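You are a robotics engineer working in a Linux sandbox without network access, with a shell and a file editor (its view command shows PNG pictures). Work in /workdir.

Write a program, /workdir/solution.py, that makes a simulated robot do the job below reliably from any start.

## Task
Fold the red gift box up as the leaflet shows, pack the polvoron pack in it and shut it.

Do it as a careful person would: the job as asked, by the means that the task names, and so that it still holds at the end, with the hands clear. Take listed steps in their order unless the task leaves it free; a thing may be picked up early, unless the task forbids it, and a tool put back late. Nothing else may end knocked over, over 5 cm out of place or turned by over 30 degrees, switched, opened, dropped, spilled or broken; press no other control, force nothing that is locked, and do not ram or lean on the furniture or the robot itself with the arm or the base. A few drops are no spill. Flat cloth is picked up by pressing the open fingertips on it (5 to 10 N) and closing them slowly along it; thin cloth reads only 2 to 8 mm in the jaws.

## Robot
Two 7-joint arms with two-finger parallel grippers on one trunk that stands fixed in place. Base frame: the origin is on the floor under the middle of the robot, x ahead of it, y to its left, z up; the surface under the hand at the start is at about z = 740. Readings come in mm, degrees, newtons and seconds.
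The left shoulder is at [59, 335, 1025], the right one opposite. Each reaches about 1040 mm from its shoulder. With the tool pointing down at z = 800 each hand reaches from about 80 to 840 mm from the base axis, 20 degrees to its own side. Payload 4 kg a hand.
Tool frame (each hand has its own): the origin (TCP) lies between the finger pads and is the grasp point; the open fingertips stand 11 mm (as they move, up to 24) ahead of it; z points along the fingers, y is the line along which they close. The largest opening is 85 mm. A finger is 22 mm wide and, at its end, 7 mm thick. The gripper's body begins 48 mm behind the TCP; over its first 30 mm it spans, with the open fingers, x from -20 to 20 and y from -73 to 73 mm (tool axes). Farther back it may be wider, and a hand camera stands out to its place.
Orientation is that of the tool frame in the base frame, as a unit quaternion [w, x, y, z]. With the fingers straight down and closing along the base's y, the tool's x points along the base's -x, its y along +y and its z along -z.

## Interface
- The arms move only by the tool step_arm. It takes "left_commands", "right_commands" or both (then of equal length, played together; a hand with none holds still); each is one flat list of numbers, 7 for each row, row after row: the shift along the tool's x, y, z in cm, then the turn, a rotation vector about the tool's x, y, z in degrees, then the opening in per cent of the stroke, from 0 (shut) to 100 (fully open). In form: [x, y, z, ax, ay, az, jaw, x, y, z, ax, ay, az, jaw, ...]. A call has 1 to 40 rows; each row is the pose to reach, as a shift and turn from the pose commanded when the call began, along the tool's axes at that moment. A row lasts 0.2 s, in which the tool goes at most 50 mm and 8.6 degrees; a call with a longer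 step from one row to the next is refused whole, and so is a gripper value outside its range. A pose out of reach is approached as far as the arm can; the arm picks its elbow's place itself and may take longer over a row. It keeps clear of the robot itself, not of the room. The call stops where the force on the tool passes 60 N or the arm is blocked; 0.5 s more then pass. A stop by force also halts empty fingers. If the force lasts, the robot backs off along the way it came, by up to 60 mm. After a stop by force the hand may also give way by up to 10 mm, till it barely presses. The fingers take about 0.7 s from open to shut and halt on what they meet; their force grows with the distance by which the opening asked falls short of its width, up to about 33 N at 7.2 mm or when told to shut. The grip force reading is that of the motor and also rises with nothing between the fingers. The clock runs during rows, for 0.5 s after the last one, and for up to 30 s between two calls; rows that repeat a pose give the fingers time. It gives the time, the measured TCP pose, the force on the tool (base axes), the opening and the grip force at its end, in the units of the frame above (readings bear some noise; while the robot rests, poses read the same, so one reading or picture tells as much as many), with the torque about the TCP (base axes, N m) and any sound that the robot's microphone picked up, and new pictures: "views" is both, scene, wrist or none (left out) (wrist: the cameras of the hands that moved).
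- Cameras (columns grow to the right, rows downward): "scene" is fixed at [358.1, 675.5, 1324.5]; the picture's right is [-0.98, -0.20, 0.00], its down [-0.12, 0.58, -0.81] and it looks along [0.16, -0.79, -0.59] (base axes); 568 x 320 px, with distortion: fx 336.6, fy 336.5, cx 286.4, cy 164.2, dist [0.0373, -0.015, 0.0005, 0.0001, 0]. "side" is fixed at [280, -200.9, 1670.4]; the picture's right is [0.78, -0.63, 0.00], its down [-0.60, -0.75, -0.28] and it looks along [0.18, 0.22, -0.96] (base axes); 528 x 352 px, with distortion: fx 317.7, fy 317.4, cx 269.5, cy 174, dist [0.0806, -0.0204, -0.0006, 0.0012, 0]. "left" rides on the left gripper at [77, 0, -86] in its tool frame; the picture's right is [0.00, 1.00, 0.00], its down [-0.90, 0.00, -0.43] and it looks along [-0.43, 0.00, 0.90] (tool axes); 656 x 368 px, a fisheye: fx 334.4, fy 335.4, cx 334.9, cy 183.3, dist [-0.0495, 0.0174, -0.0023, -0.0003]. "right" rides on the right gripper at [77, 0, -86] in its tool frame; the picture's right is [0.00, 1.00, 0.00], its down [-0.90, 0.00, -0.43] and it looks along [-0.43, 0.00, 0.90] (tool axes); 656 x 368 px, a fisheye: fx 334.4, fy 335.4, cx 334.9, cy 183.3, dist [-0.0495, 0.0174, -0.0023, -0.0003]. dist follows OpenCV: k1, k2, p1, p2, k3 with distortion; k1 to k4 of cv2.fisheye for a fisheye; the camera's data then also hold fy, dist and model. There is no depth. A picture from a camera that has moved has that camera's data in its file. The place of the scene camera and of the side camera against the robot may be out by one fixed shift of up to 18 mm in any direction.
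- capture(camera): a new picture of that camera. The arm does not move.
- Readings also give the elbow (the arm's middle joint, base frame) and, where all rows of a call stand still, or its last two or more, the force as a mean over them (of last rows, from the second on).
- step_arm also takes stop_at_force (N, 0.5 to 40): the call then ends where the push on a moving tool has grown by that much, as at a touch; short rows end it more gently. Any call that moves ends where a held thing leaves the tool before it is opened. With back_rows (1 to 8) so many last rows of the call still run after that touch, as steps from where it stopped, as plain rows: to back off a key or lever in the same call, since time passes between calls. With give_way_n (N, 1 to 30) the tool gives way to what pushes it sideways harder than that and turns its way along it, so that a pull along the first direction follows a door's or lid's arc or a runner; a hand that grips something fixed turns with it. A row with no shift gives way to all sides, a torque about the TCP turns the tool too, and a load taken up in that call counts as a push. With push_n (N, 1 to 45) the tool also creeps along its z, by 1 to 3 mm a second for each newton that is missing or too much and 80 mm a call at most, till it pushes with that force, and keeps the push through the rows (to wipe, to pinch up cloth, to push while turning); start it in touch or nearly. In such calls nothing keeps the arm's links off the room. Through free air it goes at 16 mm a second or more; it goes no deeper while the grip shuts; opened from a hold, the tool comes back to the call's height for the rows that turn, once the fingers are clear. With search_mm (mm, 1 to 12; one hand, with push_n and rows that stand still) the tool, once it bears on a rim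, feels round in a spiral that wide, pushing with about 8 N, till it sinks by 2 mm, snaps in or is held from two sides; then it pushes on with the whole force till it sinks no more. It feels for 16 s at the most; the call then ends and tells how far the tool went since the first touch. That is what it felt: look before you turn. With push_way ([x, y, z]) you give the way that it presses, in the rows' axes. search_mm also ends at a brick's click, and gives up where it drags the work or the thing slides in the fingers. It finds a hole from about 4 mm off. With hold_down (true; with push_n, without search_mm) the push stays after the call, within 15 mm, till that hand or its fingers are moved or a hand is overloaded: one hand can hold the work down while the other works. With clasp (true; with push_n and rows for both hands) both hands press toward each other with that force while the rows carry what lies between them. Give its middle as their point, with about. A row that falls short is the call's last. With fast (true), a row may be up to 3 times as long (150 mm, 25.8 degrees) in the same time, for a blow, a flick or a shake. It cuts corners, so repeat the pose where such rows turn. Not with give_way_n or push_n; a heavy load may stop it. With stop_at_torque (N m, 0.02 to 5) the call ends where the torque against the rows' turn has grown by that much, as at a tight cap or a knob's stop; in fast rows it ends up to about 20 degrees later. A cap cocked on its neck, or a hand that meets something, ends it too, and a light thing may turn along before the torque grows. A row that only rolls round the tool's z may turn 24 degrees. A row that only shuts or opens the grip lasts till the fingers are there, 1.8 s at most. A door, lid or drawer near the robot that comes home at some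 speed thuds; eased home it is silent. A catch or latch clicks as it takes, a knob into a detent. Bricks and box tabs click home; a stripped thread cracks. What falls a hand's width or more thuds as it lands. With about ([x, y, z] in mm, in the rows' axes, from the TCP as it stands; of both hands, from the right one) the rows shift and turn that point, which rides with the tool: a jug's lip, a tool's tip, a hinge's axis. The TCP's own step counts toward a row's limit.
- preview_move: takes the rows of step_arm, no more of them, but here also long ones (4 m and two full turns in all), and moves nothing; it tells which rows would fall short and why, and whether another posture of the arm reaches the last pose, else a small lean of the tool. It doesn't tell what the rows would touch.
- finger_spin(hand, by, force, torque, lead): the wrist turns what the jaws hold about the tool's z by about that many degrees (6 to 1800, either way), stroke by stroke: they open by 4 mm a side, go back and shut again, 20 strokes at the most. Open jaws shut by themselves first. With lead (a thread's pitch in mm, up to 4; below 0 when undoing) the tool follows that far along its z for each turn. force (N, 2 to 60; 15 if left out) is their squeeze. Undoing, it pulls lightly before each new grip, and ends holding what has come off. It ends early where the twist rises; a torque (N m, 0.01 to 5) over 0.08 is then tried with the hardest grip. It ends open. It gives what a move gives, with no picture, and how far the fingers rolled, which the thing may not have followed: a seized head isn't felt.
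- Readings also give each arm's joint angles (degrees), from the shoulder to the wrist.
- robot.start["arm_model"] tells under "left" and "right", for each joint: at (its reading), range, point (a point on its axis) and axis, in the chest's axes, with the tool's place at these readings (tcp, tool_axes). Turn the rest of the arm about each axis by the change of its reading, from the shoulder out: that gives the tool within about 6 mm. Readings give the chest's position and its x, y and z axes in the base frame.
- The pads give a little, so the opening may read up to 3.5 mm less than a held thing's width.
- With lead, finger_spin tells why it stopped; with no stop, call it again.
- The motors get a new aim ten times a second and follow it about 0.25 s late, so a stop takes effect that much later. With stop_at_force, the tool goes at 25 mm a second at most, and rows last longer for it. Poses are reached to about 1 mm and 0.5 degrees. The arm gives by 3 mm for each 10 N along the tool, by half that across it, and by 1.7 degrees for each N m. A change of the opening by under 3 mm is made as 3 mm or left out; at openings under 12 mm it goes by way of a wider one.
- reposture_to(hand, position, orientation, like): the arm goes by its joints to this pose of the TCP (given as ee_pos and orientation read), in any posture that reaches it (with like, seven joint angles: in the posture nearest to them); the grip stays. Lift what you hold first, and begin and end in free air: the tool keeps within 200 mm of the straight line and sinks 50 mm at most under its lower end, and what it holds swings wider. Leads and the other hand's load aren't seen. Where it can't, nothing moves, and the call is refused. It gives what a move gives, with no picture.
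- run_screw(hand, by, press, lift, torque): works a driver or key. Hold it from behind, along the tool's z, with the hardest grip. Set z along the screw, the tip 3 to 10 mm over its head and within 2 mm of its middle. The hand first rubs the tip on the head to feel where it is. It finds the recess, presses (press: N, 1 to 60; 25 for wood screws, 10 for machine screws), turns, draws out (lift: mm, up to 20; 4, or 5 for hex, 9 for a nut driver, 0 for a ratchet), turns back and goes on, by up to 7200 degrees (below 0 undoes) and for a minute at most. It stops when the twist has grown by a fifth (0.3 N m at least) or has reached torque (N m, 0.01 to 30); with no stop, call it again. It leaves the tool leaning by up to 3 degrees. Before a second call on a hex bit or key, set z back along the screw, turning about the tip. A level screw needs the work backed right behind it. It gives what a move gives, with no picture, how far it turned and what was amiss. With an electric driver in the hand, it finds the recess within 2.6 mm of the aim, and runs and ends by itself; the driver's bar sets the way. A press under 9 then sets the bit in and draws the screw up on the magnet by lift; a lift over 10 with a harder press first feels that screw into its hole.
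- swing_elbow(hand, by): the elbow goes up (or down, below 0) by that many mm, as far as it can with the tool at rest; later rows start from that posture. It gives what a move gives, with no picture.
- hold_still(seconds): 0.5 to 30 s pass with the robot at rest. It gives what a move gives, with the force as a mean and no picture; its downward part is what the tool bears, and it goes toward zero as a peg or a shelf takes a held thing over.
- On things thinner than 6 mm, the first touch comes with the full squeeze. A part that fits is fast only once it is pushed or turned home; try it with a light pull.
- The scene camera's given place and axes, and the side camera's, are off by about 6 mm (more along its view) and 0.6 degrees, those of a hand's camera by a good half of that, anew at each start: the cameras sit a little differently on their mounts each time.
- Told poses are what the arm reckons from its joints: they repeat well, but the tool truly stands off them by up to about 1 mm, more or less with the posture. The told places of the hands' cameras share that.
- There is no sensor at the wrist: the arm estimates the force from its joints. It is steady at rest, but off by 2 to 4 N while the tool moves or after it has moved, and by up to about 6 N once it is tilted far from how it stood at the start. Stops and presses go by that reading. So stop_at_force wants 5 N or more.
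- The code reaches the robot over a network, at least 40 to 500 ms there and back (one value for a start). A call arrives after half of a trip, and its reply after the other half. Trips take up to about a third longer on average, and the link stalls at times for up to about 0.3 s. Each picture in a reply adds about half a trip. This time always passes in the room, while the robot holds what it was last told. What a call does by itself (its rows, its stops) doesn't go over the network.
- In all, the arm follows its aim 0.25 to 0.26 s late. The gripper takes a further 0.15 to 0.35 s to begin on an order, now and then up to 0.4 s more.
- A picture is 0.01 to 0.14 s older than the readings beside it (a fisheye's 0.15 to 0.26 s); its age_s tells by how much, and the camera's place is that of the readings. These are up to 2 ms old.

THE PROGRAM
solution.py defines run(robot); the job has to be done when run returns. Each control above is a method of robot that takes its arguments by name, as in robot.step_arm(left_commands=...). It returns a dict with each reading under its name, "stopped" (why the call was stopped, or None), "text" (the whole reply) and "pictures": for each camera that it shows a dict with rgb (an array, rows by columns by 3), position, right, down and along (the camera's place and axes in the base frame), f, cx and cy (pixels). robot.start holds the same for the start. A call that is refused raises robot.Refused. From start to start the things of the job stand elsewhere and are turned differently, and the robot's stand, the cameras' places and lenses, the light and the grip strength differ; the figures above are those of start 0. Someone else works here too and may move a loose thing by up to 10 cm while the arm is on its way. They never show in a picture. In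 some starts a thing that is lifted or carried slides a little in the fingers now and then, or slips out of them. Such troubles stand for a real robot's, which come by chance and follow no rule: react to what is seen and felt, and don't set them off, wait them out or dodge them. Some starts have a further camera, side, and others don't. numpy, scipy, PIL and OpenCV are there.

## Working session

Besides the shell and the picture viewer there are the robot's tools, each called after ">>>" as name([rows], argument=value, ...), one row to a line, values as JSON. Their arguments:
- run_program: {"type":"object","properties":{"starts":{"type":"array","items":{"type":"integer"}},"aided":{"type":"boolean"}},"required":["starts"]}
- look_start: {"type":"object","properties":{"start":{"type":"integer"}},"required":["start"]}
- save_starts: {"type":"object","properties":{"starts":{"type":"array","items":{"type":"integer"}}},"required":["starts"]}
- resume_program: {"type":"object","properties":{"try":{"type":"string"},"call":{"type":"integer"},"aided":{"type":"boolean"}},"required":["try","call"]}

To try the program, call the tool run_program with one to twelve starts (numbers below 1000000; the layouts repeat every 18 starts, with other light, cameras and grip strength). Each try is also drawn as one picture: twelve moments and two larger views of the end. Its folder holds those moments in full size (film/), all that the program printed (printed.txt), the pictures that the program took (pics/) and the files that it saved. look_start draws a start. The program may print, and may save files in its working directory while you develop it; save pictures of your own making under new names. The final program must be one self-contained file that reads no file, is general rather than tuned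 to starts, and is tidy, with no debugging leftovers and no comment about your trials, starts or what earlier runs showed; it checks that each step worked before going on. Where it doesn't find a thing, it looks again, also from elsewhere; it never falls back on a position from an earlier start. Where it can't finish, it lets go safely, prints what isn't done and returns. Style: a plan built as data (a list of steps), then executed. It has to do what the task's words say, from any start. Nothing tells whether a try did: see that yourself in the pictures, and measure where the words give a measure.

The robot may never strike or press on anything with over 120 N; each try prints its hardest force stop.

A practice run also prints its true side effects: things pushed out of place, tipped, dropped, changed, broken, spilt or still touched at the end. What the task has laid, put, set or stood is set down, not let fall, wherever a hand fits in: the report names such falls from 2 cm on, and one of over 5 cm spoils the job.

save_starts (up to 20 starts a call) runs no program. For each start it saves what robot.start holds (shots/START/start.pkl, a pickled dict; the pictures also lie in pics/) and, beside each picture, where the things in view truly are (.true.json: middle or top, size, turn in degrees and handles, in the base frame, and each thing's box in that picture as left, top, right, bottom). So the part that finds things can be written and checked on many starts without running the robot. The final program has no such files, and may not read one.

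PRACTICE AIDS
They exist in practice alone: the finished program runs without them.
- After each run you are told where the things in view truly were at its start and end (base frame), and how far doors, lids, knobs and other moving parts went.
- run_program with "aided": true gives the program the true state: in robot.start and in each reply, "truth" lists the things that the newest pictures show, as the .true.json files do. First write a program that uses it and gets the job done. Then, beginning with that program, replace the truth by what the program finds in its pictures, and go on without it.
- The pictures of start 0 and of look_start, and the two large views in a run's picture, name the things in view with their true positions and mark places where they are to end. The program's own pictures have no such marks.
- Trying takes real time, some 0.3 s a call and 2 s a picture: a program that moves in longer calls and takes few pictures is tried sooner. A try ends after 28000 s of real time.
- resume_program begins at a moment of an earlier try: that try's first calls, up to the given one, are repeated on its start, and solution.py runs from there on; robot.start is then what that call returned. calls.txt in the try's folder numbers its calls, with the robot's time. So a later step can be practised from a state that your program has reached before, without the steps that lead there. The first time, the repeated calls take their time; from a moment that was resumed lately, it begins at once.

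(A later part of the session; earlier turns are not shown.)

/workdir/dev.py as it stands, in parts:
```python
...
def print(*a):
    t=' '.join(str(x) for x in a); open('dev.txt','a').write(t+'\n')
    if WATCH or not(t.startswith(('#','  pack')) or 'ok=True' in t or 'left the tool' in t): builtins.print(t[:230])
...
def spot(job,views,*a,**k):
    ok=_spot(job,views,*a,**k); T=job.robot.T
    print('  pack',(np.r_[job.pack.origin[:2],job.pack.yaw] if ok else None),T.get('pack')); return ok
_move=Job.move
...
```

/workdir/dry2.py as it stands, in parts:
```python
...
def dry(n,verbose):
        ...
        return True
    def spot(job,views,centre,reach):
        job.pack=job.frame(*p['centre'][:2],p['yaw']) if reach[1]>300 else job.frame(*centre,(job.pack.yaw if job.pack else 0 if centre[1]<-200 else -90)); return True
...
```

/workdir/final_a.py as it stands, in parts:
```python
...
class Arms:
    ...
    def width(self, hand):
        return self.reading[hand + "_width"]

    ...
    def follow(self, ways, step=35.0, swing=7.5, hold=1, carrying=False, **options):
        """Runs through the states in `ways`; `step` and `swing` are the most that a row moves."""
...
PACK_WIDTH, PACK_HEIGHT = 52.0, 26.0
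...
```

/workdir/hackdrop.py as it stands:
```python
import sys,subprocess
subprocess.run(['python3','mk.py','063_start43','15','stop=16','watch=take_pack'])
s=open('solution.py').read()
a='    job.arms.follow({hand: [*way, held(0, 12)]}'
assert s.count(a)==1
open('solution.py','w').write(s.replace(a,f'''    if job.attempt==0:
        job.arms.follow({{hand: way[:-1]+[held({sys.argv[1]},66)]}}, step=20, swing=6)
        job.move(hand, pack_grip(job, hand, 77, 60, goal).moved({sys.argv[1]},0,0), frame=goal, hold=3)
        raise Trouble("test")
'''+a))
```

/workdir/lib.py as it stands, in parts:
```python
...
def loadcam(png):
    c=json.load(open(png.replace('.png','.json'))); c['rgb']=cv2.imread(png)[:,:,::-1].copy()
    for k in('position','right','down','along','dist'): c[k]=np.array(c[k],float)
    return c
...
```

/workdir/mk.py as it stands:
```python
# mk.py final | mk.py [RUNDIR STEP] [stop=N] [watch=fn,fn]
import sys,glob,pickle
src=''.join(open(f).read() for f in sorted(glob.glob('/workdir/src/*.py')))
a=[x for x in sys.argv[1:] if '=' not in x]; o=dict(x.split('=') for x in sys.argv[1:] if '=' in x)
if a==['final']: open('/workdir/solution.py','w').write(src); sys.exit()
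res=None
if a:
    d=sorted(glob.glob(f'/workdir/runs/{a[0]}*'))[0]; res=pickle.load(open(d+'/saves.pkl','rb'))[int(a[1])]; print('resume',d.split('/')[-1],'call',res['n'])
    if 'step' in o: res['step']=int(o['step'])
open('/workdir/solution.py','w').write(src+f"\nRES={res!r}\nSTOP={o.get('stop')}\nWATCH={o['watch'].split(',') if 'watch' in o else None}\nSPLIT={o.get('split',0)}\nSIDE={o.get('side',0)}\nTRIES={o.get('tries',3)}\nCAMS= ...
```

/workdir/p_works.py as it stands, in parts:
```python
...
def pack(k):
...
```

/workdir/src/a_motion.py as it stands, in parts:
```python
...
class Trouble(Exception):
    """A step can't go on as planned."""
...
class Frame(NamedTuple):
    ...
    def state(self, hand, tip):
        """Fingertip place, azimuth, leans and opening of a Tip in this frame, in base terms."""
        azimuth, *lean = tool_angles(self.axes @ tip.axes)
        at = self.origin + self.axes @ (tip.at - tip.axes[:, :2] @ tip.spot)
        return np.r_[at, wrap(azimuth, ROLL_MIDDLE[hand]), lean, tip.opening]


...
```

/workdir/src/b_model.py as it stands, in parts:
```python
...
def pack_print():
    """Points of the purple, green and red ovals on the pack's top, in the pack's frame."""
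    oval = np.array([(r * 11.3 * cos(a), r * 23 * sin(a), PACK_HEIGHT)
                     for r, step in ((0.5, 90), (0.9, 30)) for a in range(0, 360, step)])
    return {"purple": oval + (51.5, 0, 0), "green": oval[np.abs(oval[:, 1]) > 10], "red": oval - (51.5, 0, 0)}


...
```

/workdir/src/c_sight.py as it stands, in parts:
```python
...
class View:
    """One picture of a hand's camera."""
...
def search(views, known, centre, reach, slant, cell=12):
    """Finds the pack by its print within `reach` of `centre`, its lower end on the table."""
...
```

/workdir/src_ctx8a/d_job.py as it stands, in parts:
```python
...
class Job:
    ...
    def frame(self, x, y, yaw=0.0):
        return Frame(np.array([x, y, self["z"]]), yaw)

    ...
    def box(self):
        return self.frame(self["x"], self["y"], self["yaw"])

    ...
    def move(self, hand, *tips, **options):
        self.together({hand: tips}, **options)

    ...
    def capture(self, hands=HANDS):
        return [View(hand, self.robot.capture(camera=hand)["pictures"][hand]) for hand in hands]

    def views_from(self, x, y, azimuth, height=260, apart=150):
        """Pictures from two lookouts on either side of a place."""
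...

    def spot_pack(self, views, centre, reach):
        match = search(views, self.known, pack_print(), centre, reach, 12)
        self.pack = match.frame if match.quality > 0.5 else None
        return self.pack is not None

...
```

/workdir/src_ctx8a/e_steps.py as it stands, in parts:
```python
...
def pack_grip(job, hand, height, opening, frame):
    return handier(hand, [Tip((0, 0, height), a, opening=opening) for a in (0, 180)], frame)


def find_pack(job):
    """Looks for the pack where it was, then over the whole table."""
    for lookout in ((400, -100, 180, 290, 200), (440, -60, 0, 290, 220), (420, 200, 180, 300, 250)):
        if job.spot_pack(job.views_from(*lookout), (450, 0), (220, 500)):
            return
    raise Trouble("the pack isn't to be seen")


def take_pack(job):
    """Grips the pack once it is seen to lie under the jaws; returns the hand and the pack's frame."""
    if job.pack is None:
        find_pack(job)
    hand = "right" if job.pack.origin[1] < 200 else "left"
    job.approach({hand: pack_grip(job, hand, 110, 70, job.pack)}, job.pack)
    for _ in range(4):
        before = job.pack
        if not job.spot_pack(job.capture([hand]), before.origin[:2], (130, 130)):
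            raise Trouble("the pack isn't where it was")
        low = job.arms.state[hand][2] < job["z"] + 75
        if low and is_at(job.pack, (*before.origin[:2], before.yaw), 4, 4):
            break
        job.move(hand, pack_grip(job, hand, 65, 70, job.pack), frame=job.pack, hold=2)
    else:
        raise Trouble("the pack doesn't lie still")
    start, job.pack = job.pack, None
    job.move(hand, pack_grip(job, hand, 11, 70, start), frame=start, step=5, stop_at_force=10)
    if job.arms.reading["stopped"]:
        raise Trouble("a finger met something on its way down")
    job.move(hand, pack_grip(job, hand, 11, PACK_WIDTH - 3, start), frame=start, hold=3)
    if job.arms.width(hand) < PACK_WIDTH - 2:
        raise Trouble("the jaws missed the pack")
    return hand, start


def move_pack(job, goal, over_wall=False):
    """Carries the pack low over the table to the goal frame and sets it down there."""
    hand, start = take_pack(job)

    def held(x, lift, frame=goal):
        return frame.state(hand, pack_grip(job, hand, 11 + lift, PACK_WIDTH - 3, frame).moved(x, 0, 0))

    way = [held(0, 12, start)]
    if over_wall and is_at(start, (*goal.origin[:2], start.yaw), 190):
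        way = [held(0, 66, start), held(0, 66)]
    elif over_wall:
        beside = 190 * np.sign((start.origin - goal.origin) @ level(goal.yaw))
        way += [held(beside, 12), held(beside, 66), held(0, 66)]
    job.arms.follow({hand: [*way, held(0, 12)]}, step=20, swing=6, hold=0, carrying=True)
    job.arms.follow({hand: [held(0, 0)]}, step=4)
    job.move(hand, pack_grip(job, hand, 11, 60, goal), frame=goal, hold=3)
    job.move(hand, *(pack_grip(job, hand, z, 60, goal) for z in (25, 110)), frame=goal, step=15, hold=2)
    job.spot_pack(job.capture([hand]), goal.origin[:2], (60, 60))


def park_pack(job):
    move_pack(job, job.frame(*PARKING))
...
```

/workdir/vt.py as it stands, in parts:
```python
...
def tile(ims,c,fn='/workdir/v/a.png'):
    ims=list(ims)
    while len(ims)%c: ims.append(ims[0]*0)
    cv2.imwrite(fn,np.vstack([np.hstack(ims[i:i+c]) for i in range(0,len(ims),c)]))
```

```bash
cd /workdir && cat > slant.py <<'EOF'
exec(open('vt.py').read())
from lib import loadcam
import glob
run=sys.argv[1]
known=pickle.load(open(sorted(glob.glob(f'runs/{run}/look*.pkl'))[-1],'rb'))['after']
ims=[]
for group in sys.argv[2:]:
    views=[View(p.split('_')[1],loadcam(f'runs/{run}/pics/{p}.png')) for p in group.split(',')]
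    ims+=[v.picture['rgb'][:,:,::-1] for v in views]
    c,r=((450,0),(220,500)) if len(views)>1 else ((410,100),(130,130)) if group>'335' else ((450,-270),(130,130))
    t=time.time()
    ms=[search(views,known,c,r,s) for s in range(-33,34,11)]
    print(group,f'{time.time()-t:.0f}s',' | '.join(f'{m.frame.slant}: {m.score:.2f}/{m.quality:.2f} {m.frame.origin[0]:.0f},{m.frame.origin[1]:.0f},{m.frame.yaw:.0f}' for m in ms))
tile([cv2.resize(i,None,fx=.6,fy=.6) for i in ims],3)
EOF
OMP_NUM_THREADS=1 python3 slant.py 064_start43 329_right 334_right 362_left,363_right 367_left,368_right 373_left,374_right 379_right
```

```text
329_right 3s -33: 1.43/0.63 454,-240,25 | -22: 1.71/0.47 431,-252,-180 | -11: 2.33/0.79 439,-259,176 | 0: 2.83/0.94 450,-268,180 | 11: 2.19/0.80 450,-259,-173 | 22: 1.95/0.67 446,-249,-164 | 33: 1.88/0.60 446,-240,-158
334_right 4s -33: 1.59/0.30 592,-363,35 | -22: 1.67/0.68 449,-271,173 | -11: 2.15/0.70 451,-271,-178 | 0: 2.98/0.99 450,-272,-180 | 11: 2.52/0.85 460,-271,179 | 22: 2.01/0.71 470,-272,177 | 33: 1.65/0.58 480,-276,174
362_left,363_right 19s -33: 1.93/0.61 422,76,-127 | -22: 2.46/0.81 408,95,-89 | -11: 1.82/0.47 412,100,-91 | 0: 1.75/0.47 415,104,-89 | 11: 1.92/0.48 411,107,-86 | 22: 2.00/0.56 407,111,-83 | 33: 2.00/0.68 403,117,-81
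367_left,368_right 19s -33: 1.73/0.46 424,72,-135 | -22: 2.39/0.76 406,95,-89 | -11: 1.81/0.46 422,83,-138 | 0: 1.80/0.44 422,85,-143 | 11: 1.76/0.43 428,89,-143 | 22: 1.71/0.40 434,92,-153 | 33: 1.68/0.65 411,121,-91
373_left,374_right 20s -33: 1.97/0.63 421,83,-131 | -22: 2.25/0.79 408,96,-88 | -11: 1.88/0.72 435,72,-115 | 0: 1.83/0.78 443,56,-116 | 11: 1.86/0.86 441,65,-111 | 22: 1.93/0.93 441,69,-111 | 33: 1.97/0.97 442,68,-112
379_right 3s -33: 1.94/0.88 411,92,-87 | -22: 1.70/0.51 427,89,-125 | -11: 1.67/0.54 424,114,136 | 0: 1.77/0.83 396,102,-91 | 11: 1.59/0.30 541,139,22 | 22: 1.59/0.30 517,143,22 | 33: 1.59/0.30 547,126,32
```

View /workdir/v/a.png

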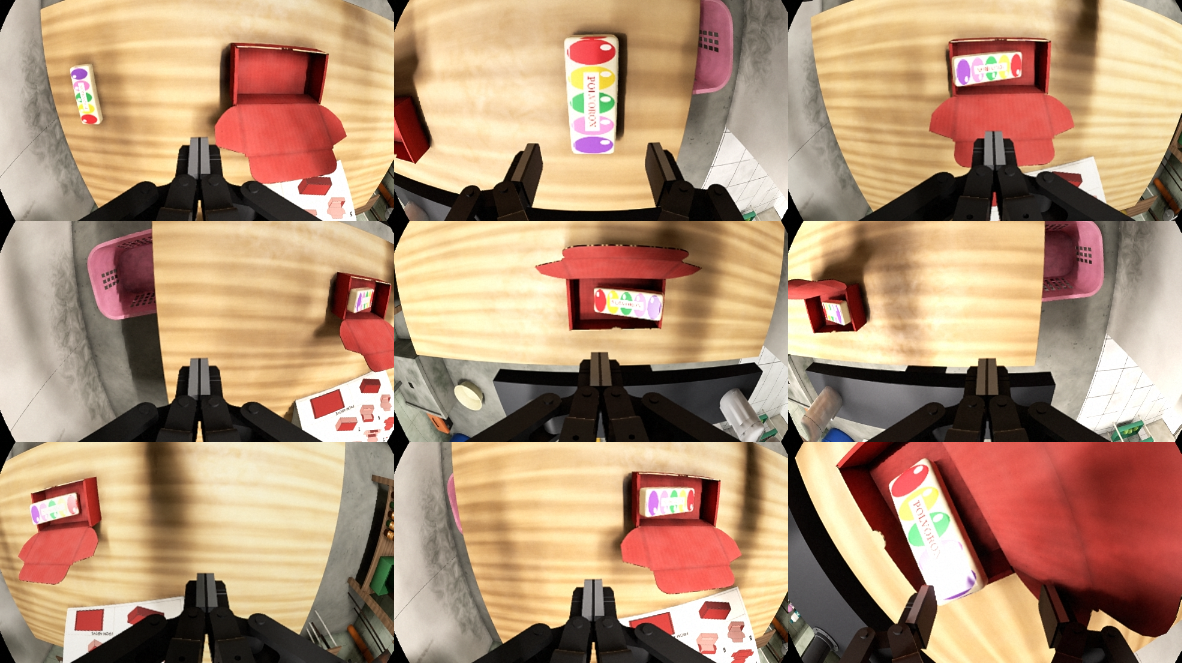

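```bash
cd /workdir && python3 - <<'EOF'
def sub(f,a,b):
    s=open(f).read(); assert s.count(a)==1,(f,a,s.count(a)); open(f,'w').write(s.replace(a,b))
sub('src/d_job.py','''    def spot_pack(self, views, centre, reach):
        match = search(views, self.known, pack_print(), centre, reach, 12)
''','''    def spot_pack(self, views, centre, reach, slants=(0,)):
        match = max((search(views, self.known, centre, reach, slant) for slant in slants), key=lambda m: m.score)
''')
f='src/e_steps.py'
sub(f,'''    """Looks for the pack where it was, then over the whole table."""
    for lookout in ((400, -100, 180, 290, 200), (440, -60, 0, 290, 220), (420, 200, 180, 300, 250)):
        if job.spot_pack(job.views_from(*lookout), (450, 0), (220, 500)):
''','''    """Looks for the pack over the whole table. After a slip it may lean on a wall of the box."""
    slants = range(-33, 34, 11) if job["front"] > 45 else (0,)
    for lookout in ((400, -100, 180, 290, 200), (440, -60, 0, 290, 220), (420, 200, 180, 300, 250)):
        if job.spot_pack(job.views_from(*lookout), (450, 0), (220, 500), slants):
''')
sub(f,'''    for _ in range(4):
        before = job.pack
        if not job.spot_pack(job.capture([hand]), before.origin[:2], (130, 130)):
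            raise Trouble("the pack isn't where it was")
        low = job.arms.state[hand][2] < job["z"] + 75
        if low and is_at''','''    for lowered in (False, True, True, True):
        before = job.pack
        if not job.spot_pack(job.capture([hand]), before.origin[:2], (130, 130), [before.slant]):
            raise Trouble("the pack isn't where it was")
        if lowered and is_at''')
sub(f,'''    job.move(hand, pack_grip(job, hand, 11, 70, start), frame=start, step=5, stop_at_force=10)
''','''    job.move(hand, *(pack_grip(job, hand, z, 64, start) for z in (60, 11)), frame=start, step=5, stop_at_force=10)
''')
sub(f,'''    if job.pack is None:
        return False
    x, y, _''','''    if job.pack is None or job.pack.slant:
        return False
    x, y, _''')
sub('dry2.py','def spot(job,views,centre,reach):','def spot(job,views,centre,reach,slants=0):')
sub('dev.py','np.r_[job.pack.origin[:2],job.pack.yaw]','np.r_[job.pack.origin[:2],job.pack.yaw,job.pack.slant]')
EOF
OMP_NUM_THREADS=1 python3 dry2.py 0 1 && python3 hackdrop.py 70
```

```text
The box is folded, packed and shut.
0 [474.0, 133.0] -123.0 calls 311 691 s
   ['carry:67', 'slide_blank:102', 'bring:136'] left D 265 j6 7 W [ 245.  153. 1072.]
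   ['fold_ears:363'] right D 263 j6 46 W [ 297. -227. 1004.]
The box is folded, packed and shut.
1 [486.0, 151.0] 4.0 calls 327 653 s
resume 063_start43 call 285
```

>>> resume_program(try="063_start43", call=285, aided=true)

```text
start 43: the program ran to its end; ended at 693 s after 48 calls; force stops 0; side effects: none; picture: runs/065_start43/film.png
truly, at the start (base frame, mm): red gift box middle [441.0, 203.0, 741.0], turned -9.0 degrees; polvoron pack middle [436.0, -136.0, 753.0], turned -90.0 degrees; red gift box inside top [442.0, 207.0, 742.0], turned -9.0 degrees; red gift box tuck flap middle [474.0, 426.0, 741.0], turned to -0.0 degrees (shut 90.0, open 0.0); red gift box front wall middle [430.0, 127.0, 741.0], turned to 0.0 degrees (shut 90.0, open 0.0); red gift box lid middle [464.0, 354.0, 741.0], turned to -0.0 degrees (shut 90.0, open 0.0); red gift box right front ear middle [539.0, 112.0, 741.0], turned to -0.0 degrees (shut 90.0, open 0.0); red gift box left lid wing middle [363.0, 371.0, 741.0], turned to 0.0 degrees (shut 90.0, open 0.0); red gift box right lid wing middle [564.0, 341.0, 741.0], turned to 0.0 degrees (shut 90.0, open 0.0); red gift box back wall middle [452.0, 279.0, 741.0], turned to -0.0 degrees (shut 90.0, open 0.0); red gift box left front ear middle [321.0, 145.0, 741.0], turned to -0.0 degrees (shut 90.0, open 0.0); red gift box left back ear middle [343.0, 294.0, 741.0], turned to 0.0 degrees (shut 90.0, open 0.0); red gift box right back ear middle [561.0, 261.0, 741.0], turned to 0.0 degrees (shut 90.0, open 0.0); red gift box right outer wall middle [557.0, 186.0, 741.0], turned to -0.0 degrees (shut 90.0, open 0.0); red gift box right wall top middle [585.0, 182.0, 741.0], turned to -0.0 degrees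 (shut 90.0, open 0.0); red gift box right inner wall middle [612.0, 177.0, 741.0], turned to -0.0 degrees (shut 90.0, open 0.0)
truly, at the end (base frame, mm): red gift box middle [412.0, 128.0, 741.0], turned -89.0 degrees; polvoron pack middle [409.0, 129.0, 755.0], turned -90.0 degrees; red gift box inside top [416.0, 128.0, 742.0], turned -89.0 degrees; red gift box left lid wing middle [487.0, 231.0, 838.0], turned to 0.2 degrees (shut 90.0, open 0.0); red gift box right lid wing middle [491.0, 27.0, 838.0], turned to 0.2 degrees (shut 90.0, open 0.0); red gift box tuck flap middle [522.0, 130.0, 900.0], turned to 4.8 degrees (shut 90.0, open 0.0); red gift box left wall top middle [410.0, 216.0, 793.0], turned to 94.8 degrees (shut 90.0, open 0.0); red gift box right wall top middle [413.0, 39.0, 793.0], turned to 91.0 degrees (shut 90.0, open 0.0); red gift box lid middle [488.0, 129.0, 836.0], turned to -28.5 degrees (shut 90.0, open 0.0); red gift box left outer wall middle [410.0, 219.0, 767.0], turned to 89.5 degrees (shut 90.0, open 0.0); red gift box right outer wall middle [413.0, 37.0, 767.0], turned to 89.5 degrees (shut 90.0, open 0.0); red gift box left inner wall middle [410.0, 214.0, 767.0], turned to 84.4 degrees (shut 90.0, open 0.0); red gift box right inner wall middle [413.0, 42.0, 768.0], turned to 88.2 degrees (shut 90.0, open 0.0); red gift box front wall middle [360.0, 127.0, 767.0], turned to 89.4 degrees (shut 90.0, open 0.0); red gift box back wall middle [463.0, 129.0, 767.0], turned to 89.0 degrees (shut 90.0, open 0.0); gift box leaflet middle [801.0, 220.0, 873.0], turned -78.0 degrees
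truly, parts that move: red gift box tuck flap turns from 90 (shut) to 0 (open) degrees: -0 at the start, -0 to 4.8 on the way, 4.8 at the end; red gift box front wall turns from 90 (shut) to 0 (open) degrees: 0 at the start, 0 to 89.4 on the way, 89.4 at the end; red gift box lid turns from 90 (shut) to 0 (open) degrees: -0 at the start, -48.3 to -0 on the way, -28.5 at the end; red gift box right front ear turns from 90 (shut) to 0 (open) degrees: -0 at the start, -0 to 89.4 on the way, 89.4 at the end; red gift box left lid wing turns from 90 (shut) to 0 (open) degrees: 0 at the start, 0 to 0.2 on the way, 0.2 at the end; red gift box right lid wing turns from 90 (shut) to 0 (open) degrees: 0 at the start, 0 to 0.2 on the way, 0.2 at the end; red gift box back wall turns from 90 (shut) to 0 (open) degrees: -0 at the start, -0 to 90.4 on the way, 89 at the end; red gift box left front ear turns from 90 (shut) to 0 (open) degrees: -0 at the start, -0 to 89.4 on the way, 89.4 at the end
#15 put the pack into the box n285 t0
  pack [ 450.6 -271.8 -180.     0. ] (450.0, -270.0, 753.0, -180.0, 0)
  pack [ 450.  -272.1 -180.     0. ] (450.0, -270.0, 753.0, -180.0, 0)
Trouble while trying to put the pack into the box: test
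  look n307 ok=True sh0.93/0.97 box 406,128,-89 err [ 0.1 -0.5 -0.1] LT=87(95)
  retry 1 n 307 put the pack into the box
  pack [408.6 117.4 -90.6   0. ] (408.0, 116.0, 755.0, -89.0, 0)
  pack [409.2 115.9 -89.9   0. ] (408.0, 116.0, 755.0, -89.0, 0)
  pack [410.  115.5 -88.9   0. ] (408.0, 116.0, 755.0, -89.0, 0)
  pack [410.6 128.  -91.1   0. ] (409.0, 129.0, 755.0, -90.0, 0)
  look n333 ok=True sh0.93/0.98 box 412,127,-89 err [-0.  -0.9  0.1] LT=87(95)
DONE 692.6
```

```bash
cd /workdir && python3 hackdrop.py 82
```

```text
resume 063_start43 call 285
```

>>> resume_program(try="063_start43", call=285, aided=true)

```text
start 43: the program ran to its end; ended at 697 s after 48 calls; force stops 0; side effects: none; picture: runs/066_start43/film.png
truly, at the start (base frame, mm): red gift box middle [441.0, 203.0, 741.0], turned -9.0 degrees; polvoron pack middle [436.0, -136.0, 753.0], turned -90.0 degrees; red gift box inside top [442.0, 207.0, 742.0], turned -9.0 degrees; red gift box tuck flap middle [474.0, 426.0, 741.0], turned to -0.0 degrees (shut 90.0, open 0.0); red gift box front wall middle [430.0, 127.0, 741.0], turned to 0.0 degrees (shut 90.0, open 0.0); red gift box lid middle [464.0, 354.0, 741.0], turned to -0.0 degrees (shut 90.0, open 0.0); red gift box right front ear middle [539.0, 112.0, 741.0], turned to -0.0 degrees (shut 90.0, open 0.0); red gift box left lid wing middle [363.0, 371.0, 741.0], turned to 0.0 degrees (shut 90.0, open 0.0); red gift box right lid wing middle [564.0, 341.0, 741.0], turned to 0.0 degrees (shut 90.0, open 0.0); red gift box back wall middle [452.0, 279.0, 741.0], turned to -0.0 degrees (shut 90.0, open 0.0); red gift box left front ear middle [321.0, 145.0, 741.0], turned to -0.0 degrees (shut 90.0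, open 0.0); red gift box left back ear middle [343.0, 294.0, 741.0], turned to 0.0 degrees (shut 90.0, open 0.0); red gift box right back ear middle [561.0, 261.0, 741.0], turned to 0.0 degrees (shut 90.0, open 0.0); red gift box right outer wall middle [557.0, 186.0, 741.0], turned to -0.0 degrees (shut 90.0, open 0.0); red gift box right wall top middle [585.0, 182.0, 741.0], turned to -0.0 degrees (shut 90.0, open 0.0); red gift box right inner wall middle [612.0, 177.0, 741.0], turned to -0.0 degrees (shut 90.0, open 0.0)
truly, at the end (base frame, mm): red gift box middle [413.0, 131.0, 741.0], turned -89.0 degrees; polvoron pack middle [409.0, 132.0, 755.0], turned -89.0 degrees; red gift box inside top [417.0, 131.0, 742.0], turned -89.0 degrees; red gift box left lid wing middle [489.0, 233.0, 838.0], turned to 0.2 degrees (shut 90.0, open 0.0); red gift box right lid wing middle [491.0, 30.0, 838.0], turned to 0.2 degrees (shut 90.0, open 0.0); red gift box tuck flap middle [523.0, 132.0, 901.0], turned to 4.7 degrees (shut 90.0, open 0.0); red gift box right wall top middle [414.0, 42.0, 793.0], turned to 90.7 degrees (shut 90.0, open 0.0); red gift box left wall top middle [412.0, 220.0, 793.0], turned to 94.8 degrees (shut 90.0, open 0.0); red gift box lid middle [489.0, 132.0, 836.0], turned to -28.4 degrees (shut 90.0, open 0.0); red gift box right outer wall middle [414.0, 40.0, 767.0], turned to 89.5 degrees (shut 90.0, open 0.0); red gift box left outer wall middle [412.0, 222.0, 767.0], turned to 89.5 degrees (shut 90.0, open 0.0); red gift box right inner wall middle [414.0, 45.0, 768.0], turned to 88.5 degrees (shut 90.0, open 0.0); red gift box left inner wall middle [412.0, 217.0, 767.0], turned to 84.4 degrees (shut 90.0, open 0.0); red gift box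 front wall middle [362.0, 130.0, 767.0], turned to 89.4 degrees (shut 90.0, open 0.0); red gift box back wall middle [464.0, 131.0, 767.0], turned to 89.0 degrees (shut 90.0, open 0.0); gift box leaflet middle [801.0, 220.0, 873.0], turned -78.0 degrees
truly, parts that move: red gift box tuck flap turns from 90 (shut) to 0 (open) degrees: -0 at the start, -0 to 4.7 on the way, 4.7 at the end; red gift box front wall turns from 90 (shut) to 0 (open) degrees: 0 at the start, 0 to 89.4 on the way, 89.4 at the end; red gift box lid turns from 90 (shut) to 0 (open) degrees: -0 at the start, -45 to -0 on the way, -28.4 at the end; red gift box right front ear turns from 90 (shut) to 0 (open) degrees: -0 at the start, -0 to 89.4 on the way, 89.4 at the end; red gift box left lid wing turns from 90 (shut) to 0 (open) degrees: 0 at the start, 0 to 0.2 on the way, 0.2 at the end; red gift box right lid wing turns from 90 (shut) to 0 (open) degrees: 0 at the start, 0 to 0.2 on the way, 0.2 at the end; red gift box back wall turns from 90 (shut) to 0 (open) degrees: -0 at the start, -0 to 90.4 on the way, 89 at the end; red gift box left front ear turns from 90 (shut) to 0 (open) degrees: -0 at the start, -0 to 89.4 on the way, 89.4 at the end
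#15 put the pack into the box n285 t0
  pack [ 450.1 -272.2 -180.     0. ] (450.0, -270.0, 753.0, -180.0, 0)
  pack [ 450.3 -271.6 -180.     0. ] (450.0, -270.0, 753.0, -180.0, 0)
Trouble while trying to put the pack into the box: test
  look n307 ok=True sh0.92/0.97 box 406,130,-89 err [ 0.4 -0.7 -0.4] LT=87(95)
  retry 1 n 307 put the pack into the box
  pack [407.4 124.  -90.6   0. ] (407.0, 123.0, 755.0, -89.0, 0)
  pack [407.8 123.  -90.4   0. ] (407.0, 123.0, 755.0, -89.0, 0)
  pack [408.6 121.9 -89.4   0. ] (407.0, 123.0, 755.0, -89.0, 0)
  pack [410.4 132.2 -90.2   0. ] (409.0, 132.0, 755.0, -89.0, 0)
  look n333 ok=True sh0.93/0.98 box 413,130,-89 err [ 0.2 -0.8 -0.3] LT=87(95)
DONE 696.5
```

```bash
cd /workdir && python3 hackdrop.py 115
```

```text
resume 063_start43 call 285
```

>>> resume_program(try="063_start43", call=285, aided=true)

```text
start 43: the program ran to its end; ended at 688 s after 48 calls; force stops 0; side effects: none; picture: runs/067_start43/film.png
truly, at the start (base frame, mm): red gift box middle [441.0, 203.0, 741.0], turned -9.0 degrees; polvoron pack middle [436.0, -136.0, 753.0], turned -90.0 degrees; red gift box inside top [442.0, 207.0, 742.0], turned -9.0 degrees; red gift box tuck flap middle [474.0, 426.0, 741.0], turned to -0.0 degrees (shut 90.0, open 0.0); red gift box front wall middle [430.0, 127.0, 741.0], turned to 0.0 degrees (shut 90.0, open 0.0); red gift box lid middle [464.0, 354.0, 741.0], turned to -0.0 degrees (shut 90.0, open 0.0); red gift box right front ear middle [539.0, 112.0, 741.0], turned to -0.0 degrees (shut 90.0, open 0.0); red gift box left lid wing middle [363.0, 371.0, 741.0], turned to 0.0 degrees (shut 90.0, open 0.0); red gift box right lid wing middle [564.0, 341.0, 741.0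], turned to 0.0 degrees (shut 90.0, open 0.0); red gift box back wall middle [452.0, 279.0, 741.0], turned to -0.0 degrees (shut 90.0, open 0.0); red gift box left front ear middle [321.0, 145.0, 741.0], turned to -0.0 degrees (shut 90.0, open 0.0); red gift box left back ear middle [343.0, 294.0, 741.0], turned to 0.0 degrees (shut 90.0, open 0.0); red gift box right back ear middle [561.0, 261.0, 741.0], turned to 0.0 degrees (shut 90.0, open 0.0); red gift box right outer wall middle [557.0, 186.0, 741.0], turned to -0.0 degrees (shut 90.0, open 0.0); red gift box right wall top middle [585.0, 182.0, 741.0], turned to -0.0 degrees (shut 90.0, open 0.0); red gift box right inner wall middle [612.0, 177.0, 741.0], turned to -0.0 degrees (shut 90.0, open 0.0)
truly, at the end (base frame, mm): red gift box middle [412.0, 133.0, 741.0], turned -89.0 degrees; polvoron pack middle [410.0, 134.0, 755.0], turned -89.0 degrees; red gift box inside top [416.0, 133.0, 742.0], turned -89.0 degrees; red gift box left lid wing middle [488.0, 236.0, 838.0], turned to 0.2 degrees (shut 90.0, open 0.0); red gift box right lid wing middle [491.0, 33.0, 838.0], turned to 0.2 degrees (shut 90.0, open 0.0); red gift box tuck flap middle [523.0, 135.0, 900.0], turned to 4.7 degrees (shut 90.0, open 0.0); red gift box right wall top middle [413.0, 45.0, 793.0], turned to 90.2 degrees (shut 90.0, open 0.0); red gift box left wall top middle [411.0, 222.0, 793.0], turned to 94.8 degrees (shut 90.0, open 0.0); red gift box lid middle [489.0, 134.0, 836.0], turned to -28.8 degrees (shut 90.0, open 0.0); red gift box right outer wall middle [413.0, 42.0, 767.0], turned to 89.5 degrees (shut 90.0, open 0.0); red gift box left outer wall middle [411.0, 224.0, 767.0], turned to 89.5 degrees (shut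 90.0, open 0.0); red gift box right inner wall middle [413.0, 47.0, 768.0], turned to 89.0 degrees (shut 90.0, open 0.0); red gift box left inner wall middle [411.0, 219.0, 767.0], turned to 84.4 degrees (shut 90.0, open 0.0); red gift box front wall middle [360.0, 133.0, 767.0], turned to 89.4 degrees (shut 90.0, open 0.0); red gift box back wall middle [463.0, 134.0, 767.0], turned to 88.9 degrees (shut 90.0, open 0.0)
truly, parts that move: red gift box tuck flap turns from 90 (shut) to 0 (open) degrees: -0 at the start, -0 to 4.7 on the way, 4.7 at the end; red gift box front wall turns from 90 (shut) to 0 (open) degrees: 0 at the start, 0 to 89.4 on the way, 89.4 at the end; red gift box lid turns from 90 (shut) to 0 (open) degrees: -0 at the start, -29.2 to -0 on the way, -28.8 at the end; red gift box right front ear turns from 90 (shut) to 0 (open) degrees: -0 at the start, -0 to 89.4 on the way, 89.4 at the end; red gift box left lid wing turns from 90 (shut) to 0 (open) degrees: 0 at the start, 0 to 0.2 on the way, 0.2 at the end; red gift box right lid wing turns from 90 (shut) to 0 (open) degrees: 0 at the start, 0 to 0.2 on the way, 0.2 at the end; red gift box back wall turns from 90 (shut) to 0 (open) degrees: -0 at the start, -0 to 90.4 on the way, 88.9 at the end; red gift box left front ear turns from 90 (shut) to 0 (open) degrees: -0 at the start, -0 to 89.4 on the way, 89.4 at the end
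#15 put the pack into the box n285 t0
  pack [ 449.6 -272.2 -179.5    0. ] (450.0, -270.0, 753.0, -180.0, 0)
  pack [ 450.2 -272.1 -180.     0. ] (450.0, -270.0, 753.0, -180.0, 0)
Trouble while trying to put the pack into the box: test
  look n307 ok=True sh0.85/0.96 box 406,133,-89 err [ 0.3 -0.4 -0.2] LT=87(95)
  retry 1 n 307 put the pack into the box
  pack [404.3  -9.4 -90.8  22. ] (404.0, -14.0, 781.0, -89.0, 26)
  pack [405.9  -9.1 -90.3  22. ] (404.0, -14.0, 781.0, -89.0, 26)
  pack [405.3  -8.8 -90.3  22. ] (404.0, -14.0, 781.0, -89.0, 26)
  pack [411.3 133.1 -89.9   0. ] (410.0, 134.0, 755.0, -89.0, 0)
  look n333 ok=True sh0.94/0.98 box 412,133,-89 err [-0.  -0.3 -0.1] LT=87(95)
DONE 687.3
```

```bash
cd /workdir && python3 - <<'EOF'
def sub(f,a,b):
    s=open(f).read(); assert s.count(a)==1,(f,a,s.count(a)); open(f,'w').write(s.replace(a,b))
sub('src/e_steps.py','''    job.arms.follow({hand: [*way, held(0, 12)]}, step=20, swing=6, hold=0, carrying=True)
''','''    try:
        job.arms.follow({hand: [*way, held(0, 12)]}, step=20, swing=6, hold=0, carrying=True)
    except Trouble:
        if job.arms.width(hand) > PACK_WIDTH - 2:   # it is still held, and must not be let fall
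            state = job.arms.state[hand]
            job.arms.follow({hand: [np.r_[state[:2], job["z"] + 11, state[3:]]]}, step=5, stop_at_force=8)
        raise
''')
EOF
python3 mk.py final && awk 'length>120{print FILENAME": "FNR": "length}' solution.py; OMP_NUM_THREADS=1 python3 dry2.py 2 3 9 | grep -v "^   "; cp solution.py final_b.py; md5sum solution.py; diff final_a.py final_b.py | grep -c '^[<>]'
```

```text
The box is folded, packed and shut.
2 [473.0, 268.0] -124.0 calls 348 692 s
The box is folded, packed and shut.
3 [441.0, 284.0] -96.0 calls 346 691 s
The box is folded, packed and shut.
9 [445.0, 243.0] -70.0 calls 335 671 s
6699ee242cbca2fecd2d07fb76093227  solution.py
78
```

>>> run_program(starts=[45,46,47,48,49,50,51,52,53,1000,20001,777777], aided=false)

```text
start 45: the program ran to its end; ended at 976 s after 402 calls; force stops 0; side effects: none; picture: runs/068_start45/film.png
truly, at the start (base frame, mm): red gift box middle [445.0, 243.0, 741.0], turned -70.0 degrees; polvoron pack middle [469.0, -201.0, 753.0], turned -90.0 degrees; red gift box inside top [449.0, 245.0, 742.0], turned -70.0 degrees; red gift box right inner wall middle [504.0, 81.0, 741.0], turned to -0.0 degrees (shut 90.0, open 0.0); red gift box left lid wing middle [556.0, 392.0, 741.0], turned to 0.0 degrees (shut 90.0, open 0.0); red gift box left back ear middle [479.0, 373.0, 741.0], turned to 0.0 degrees (shut 90.0, open 0.0); red gift box right wall top middle [495.0, 107.0, 741.0], turned to -0.0 degrees (shut 90.0, open 0.0); red gift box left inner wall middle [386.0, 406.0, 741.0], turned to -0.0 degrees (shut 90.0, open 0.0); red gift box left wall top middle [396.0, 380.0, 741.0], turned to -0.0 degrees (shut 90.0, open 0.0); red gift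 box left outer wall middle [405.0, 353.0, 741.0], turned to -0.0 degrees (shut 90.0, open 0.0); red gift box right outer wall middle [485.0, 133.0, 741.0], turned to -0.0 degrees (shut 90.0, open 0.0); red gift box right front ear middle [412.0, 114.0, 741.0], turned to -0.0 degrees (shut 90.0, open 0.0); red gift box lid middle [589.0, 296.0, 741.0], turned to -0.0 degrees (shut 90.0, open 0.0); red gift box back wall middle [518.0, 270.0, 741.0], turned to -0.0 degrees (shut 90.0, open 0.0); red gift box right back ear middle [554.0, 165.0, 741.0], turned to 0.0 degrees (shut 90.0, open 0.0); red gift box tuck flap middle [657.0, 320.0, 741.0], turned to -0.0 degrees (shut 90.0, open 0.0)
truly, at the end (base frame, mm): red gift box middle [416.0, 127.0, 741.0], turned -87.0 degrees; polvoron pack middle [417.0, 127.0, 755.0], turned -88.0 degrees; red gift box inside top [420.0, 127.0, 742.0], turned -87.0 degrees; red gift box right wall top middle [420.0, 38.0, 793.0], turned to 92.4 degrees (shut 90.0, open 0.0); red gift box left wall top middle [413.0, 216.0, 793.0], turned to 90.4 degrees (shut 90.0, open 0.0); red gift box right lid wing middle [420.0, 45.0, 772.0], turned to 91.3 degrees (shut 90.0, open 0.0); red gift box right back ear middle [449.0, 40.0, 765.0], turned to 89.4 degrees (shut 90.0, open 0.0); red gift box right outer wall middle [420.0, 36.0, 767.0], turned to 89.5 degrees (shut 90.0, open 0.0); red gift box right inner wall middle [420.0, 41.0, 767.0], turned to 86.7 degrees (shut 90.0, open 0.0); red gift box lid middle [417.0, 127.0, 791.0], turned to 91.5 degrees (shut 90.0, open 0.0); red gift box right front ear middle [391.0, 37.0, 766.0], turned to 89.4 degrees (shut 90.0, open 0.0); red gift box left back ear middle [441.0, 217.0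, 765.0], turned to 89.4 degrees (shut 90.0, open 0.0); red gift box left lid wing middle [412.0, 209.0, 772.0], turned to 90.8 degrees (shut 90.0, open 0.0); red gift box left outer wall middle [412.0, 218.0, 767.0], turned to 89.5 degrees (shut 90.0, open 0.0); red gift box left inner wall middle [413.0, 213.0, 768.0], turned to 88.8 degrees (shut 90.0, open 0.0); red gift box back wall middle [467.0, 129.0, 767.0], turned to 91.0 degrees (shut 90.0, open 0.0)
truly, parts that move: red gift box right inner wall turns from 90 (shut) to 0 (open) degrees: -0 at the start, -0.1 to 105.2 on the way, 86.7 at the end; red gift box left lid wing turns from 90 (shut) to 0 (open) degrees: 0 at the start, 0 to 172 on the way, 90.8 at the end; red gift box left back ear turns from 90 (shut) to 0 (open) degrees: 0 at the start, -81.9 to 166.9 on the way, 89.4 at the end; red gift box right wall top turns from 90 (shut) to 0 (open) degrees: -0 at the start, -0 to 99 on the way, 92.4 at the end; red gift box left inner wall turns from 90 (shut) to 0 (open) degrees: -0 at the start, -0.1 to 105.4 on the way, 88.8 at the end; red gift box left wall top turns from 90 (shut) to 0 (open) degrees: -0 at the start, -0 to 102.4 on the way, 90.4 at the end; red gift box left outer wall turns from 90 (shut) to 0 (open) degrees: -0 at the start, -0.3 to 90.5 on the way, 89.5 at the end; red gift box right outer wall turns from 90 (shut) to 0 (open) degrees: -0 at the start, -0 to 90.4 on the way, 89.5 at the end
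Trouble while trying to put the pack into the box: stopped in row 6 (right hand): the held thing left the tool; the commanded pose is now the measured one
The box is folded, packed and shut.

start 46: the program ran to its end; ended at 832 s after 392 calls; force stops 0; side effects: none; picture: runs/068_start46/film.png
truly, at the start (base frame, mm): red gift box middle [483.0, 105.0, 741.0], turned -102.0 degrees; polvoron pack middle [478.0, -184.0, 753.0], turned -89.0 degrees; red gift box inside top [487.0, 104.0, 742.0], turned -102.0 degrees; red gift box left wall top middle [515.0, 247.0, 741.0], turned to -0.0 degrees (shut 90.0, open 0.0); red gift box left outer wall middle [508.0, 219.0, 741.0], turned to -0.0 degrees (shut 90.0, open 0.0); red gift box left inner wall middle [520.0, 274.0, 741.0], turned to -0.0 degrees (shut 90.0, open 0.0); red gift box right inner wall middle [446.0, -64.0, 741.0], turned to -0.0 degrees (shut 90.0, open 0.0); red gift box left front ear middle [433.0, 229.0, 741.0], turned to -0.0 degrees (shut 90.0, open 0.0); red gift box right wall top middle [452.0, -37.0, 741.0], turned to -0.0 degrees (shut 90.0, open 0.0); red gift box left back ear middle [581.0, 196.0, 741.0], turned to 0.0 degrees (shut 90.0, open 0.0); red gift box right back ear middle [533.0, -19.0, 741.0], turned to 0.0 degrees (shut 90.0, open 0.0); red gift box right outer wall middle [458.0, -10.0, 741.0], turned to -0.0 degrees (shut 90.0, open 0.0); red gift box front wall middle [408.0, 121.0, 741.0], turned to 0.0 degrees (shut 90.0, open 0.0); red gift box right lid wing middle [612.0, -28.0, 741.0], turned to 0.0 degrees (shut 90.0, open 0.0); red gift box back wall middle [559.0, 88.0, 741.0], turned to -0.0 degrees (shut 90.0, open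 0.0); red gift box left lid wing middle [656.0, 171.0, 741.0], turned to 0.0 degrees (shut 90.0, open 0.0)
truly, at the end (base frame, mm): red gift box middle [413.0, 129.0, 741.0], turned -89.0 degrees; polvoron pack middle [406.0, 128.0, 755.0], turned -87.0 degrees; red gift box inside top [417.0, 129.0, 742.0], turned -89.0 degrees; red gift box right wall top middle [414.0, 41.0, 793.0], turned to 92.4 degrees (shut 90.0, open 0.0); red gift box left wall top middle [412.0, 218.0, 793.0], turned to 95.0 degrees (shut 90.0, open 0.0); red gift box right lid wing middle [413.0, 47.0, 772.0], turned to 89.7 degrees (shut 90.0, open 0.0); red gift box right back ear middle [442.0, 41.0, 765.0], turned to 89.5 degrees (shut 90.0, open 0.0); red gift box right outer wall middle [414.0, 38.0, 767.0], turned to 89.5 degrees (shut 90.0, open 0.0); red gift box right inner wall middle [414.0, 44.0, 767.0], turned to 86.8 degrees (shut 90.0, open 0.0); red gift box lid middle [413.0, 129.0, 791.0], turned to 91.3 degrees (shut 90.0, open 0.0); red gift box right front ear middle [385.0, 41.0, 766.0], turned to 89.4 degrees (shut 90.0, open 0.0); red gift box left back ear middle [441.0, 218.0, 765.0], turned to 89.5 degrees (shut 90.0, open 0.0); red gift box left lid wing middle [412.0, 212.0, 772.0], turned to 90.0 degrees (shut 90.0, open 0.0); red gift box left outer wall middle [412.0, 220.0, 767.0], turned to 89.5 degrees (shut 90.0, open 0.0); red gift box left inner wall middle [412.0, 215.0, 767.0], turned to 84.2 degrees (shut 90.0, open 0.0); red gift box back wall middle [464.0, 130.0, 767.0], turned to 91.1 degrees (shut 90.0, open 0.0)
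truly, parts that move: red gift box left wall top turns from 90 (shut) to 0 (open) degrees: -0 at the start, -0 to 103.2 on the way, 95 at the end; red gift box left outer wall turns from 90 (shut) to 0 (open) degrees: -0 at the start, -0.2 to 90.5 on the way, 89.5 at the end; red gift box left inner wall turns from 90 (shut) to 0 (open) degrees: -0 at the start, -0.1 to 104.1 on the way, 84.2 at the end; red gift box right inner wall turns from 90 (shut) to 0 (open) degrees: -0 at the start, -0.1 to 106.3 on the way, 86.8 at the end; red gift box left front ear turns from 90 (shut) to 0 (open) degrees: -0 at the start, -72.5 to 165.3 on the way, 89.4 at the end; red gift box right wall top turns from 90 (shut) to 0 (open) degrees: -0 at the start, -0 to 100.1 on the way, 92.4 at the end; red gift box left back ear turns from 90 (shut) to 0 (open) degrees: 0 at the start, -81.9 to 168.1 on the way, 89.5 at the end; red gift box right back ear turns from 90 (shut) to 0 (open) degrees: 0 at the start, -81.9 to 167.3 on the way, 89.5 at the end
The box is folded, packed and shut.

start 47: the program ran to its end; ended at 875 s after 414 calls; force stops 0; side effects: none; picture: runs/068_start47/film.png
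truly, at the start (base frame, mm): red gift box middle [421.0, 140.0, 741.0], turned -122.0 degrees; polvoron pack middle [439.0, -152.0, 753.0], turned -90.0 degrees; red gift box inside top [424.0, 138.0, 742.0], turned -122.0 degrees; red gift box left outer wall middle [482.0, 239.0, 741.0], turned to -0.0 degrees (shut 90.0, open 0.0); red gift box left wall top middle [497.0, 263.0, 741.0], turned to -0.0 degrees (shut 90.0, open 0.0); red gift box left inner wall middle [512.0, 287.0, 741.0], turned to -0.0 degrees (shut 90.0, open 0.0); red gift box left front ear middle [415.0, 273.0, 741.0], turned to -0.0 degrees (shut 90.0, open 0.0); red gift box left back ear middle [543.0, 194.0, 741.0], turned to 0.0 degrees (shut 90.0, open 0.0); red gift box right lid wing middle [499.0, -28.0, 741.0], turned to 0.0 degrees (shut 90.0, open 0.0); red gift box front wall middle [356.0, 180.0, 741.0], turned to 0.0 degrees (shut 90.0, open 0.0); red gift box back wall middle [487.0, 99.0, 741.0], turned to -0.0 degrees (shut 90.0, open 0.0); red gift box right back ear middle [427.0, 6.0, 741.0], turned to 0.0 degrees (shut 90.0, open 0.0); red gift box left lid wing middle [606.0, 145.0, 741.0], turned to 0.0 degrees (shut 90.0, open 0.0); red gift box right inner wall middle [330.0, -8.0, 741.0], turned to -0.0 degrees (shut 90.0, open 0.0); red gift box right wall top middle [345.0, 16.0, 741.0], turned to -0.0 degrees (shut 90.0, open 0.0); red gift box lid middle [551.0, 60.0, 741.0], turned to -0.0 degrees (shut 90.0, open 0.0)
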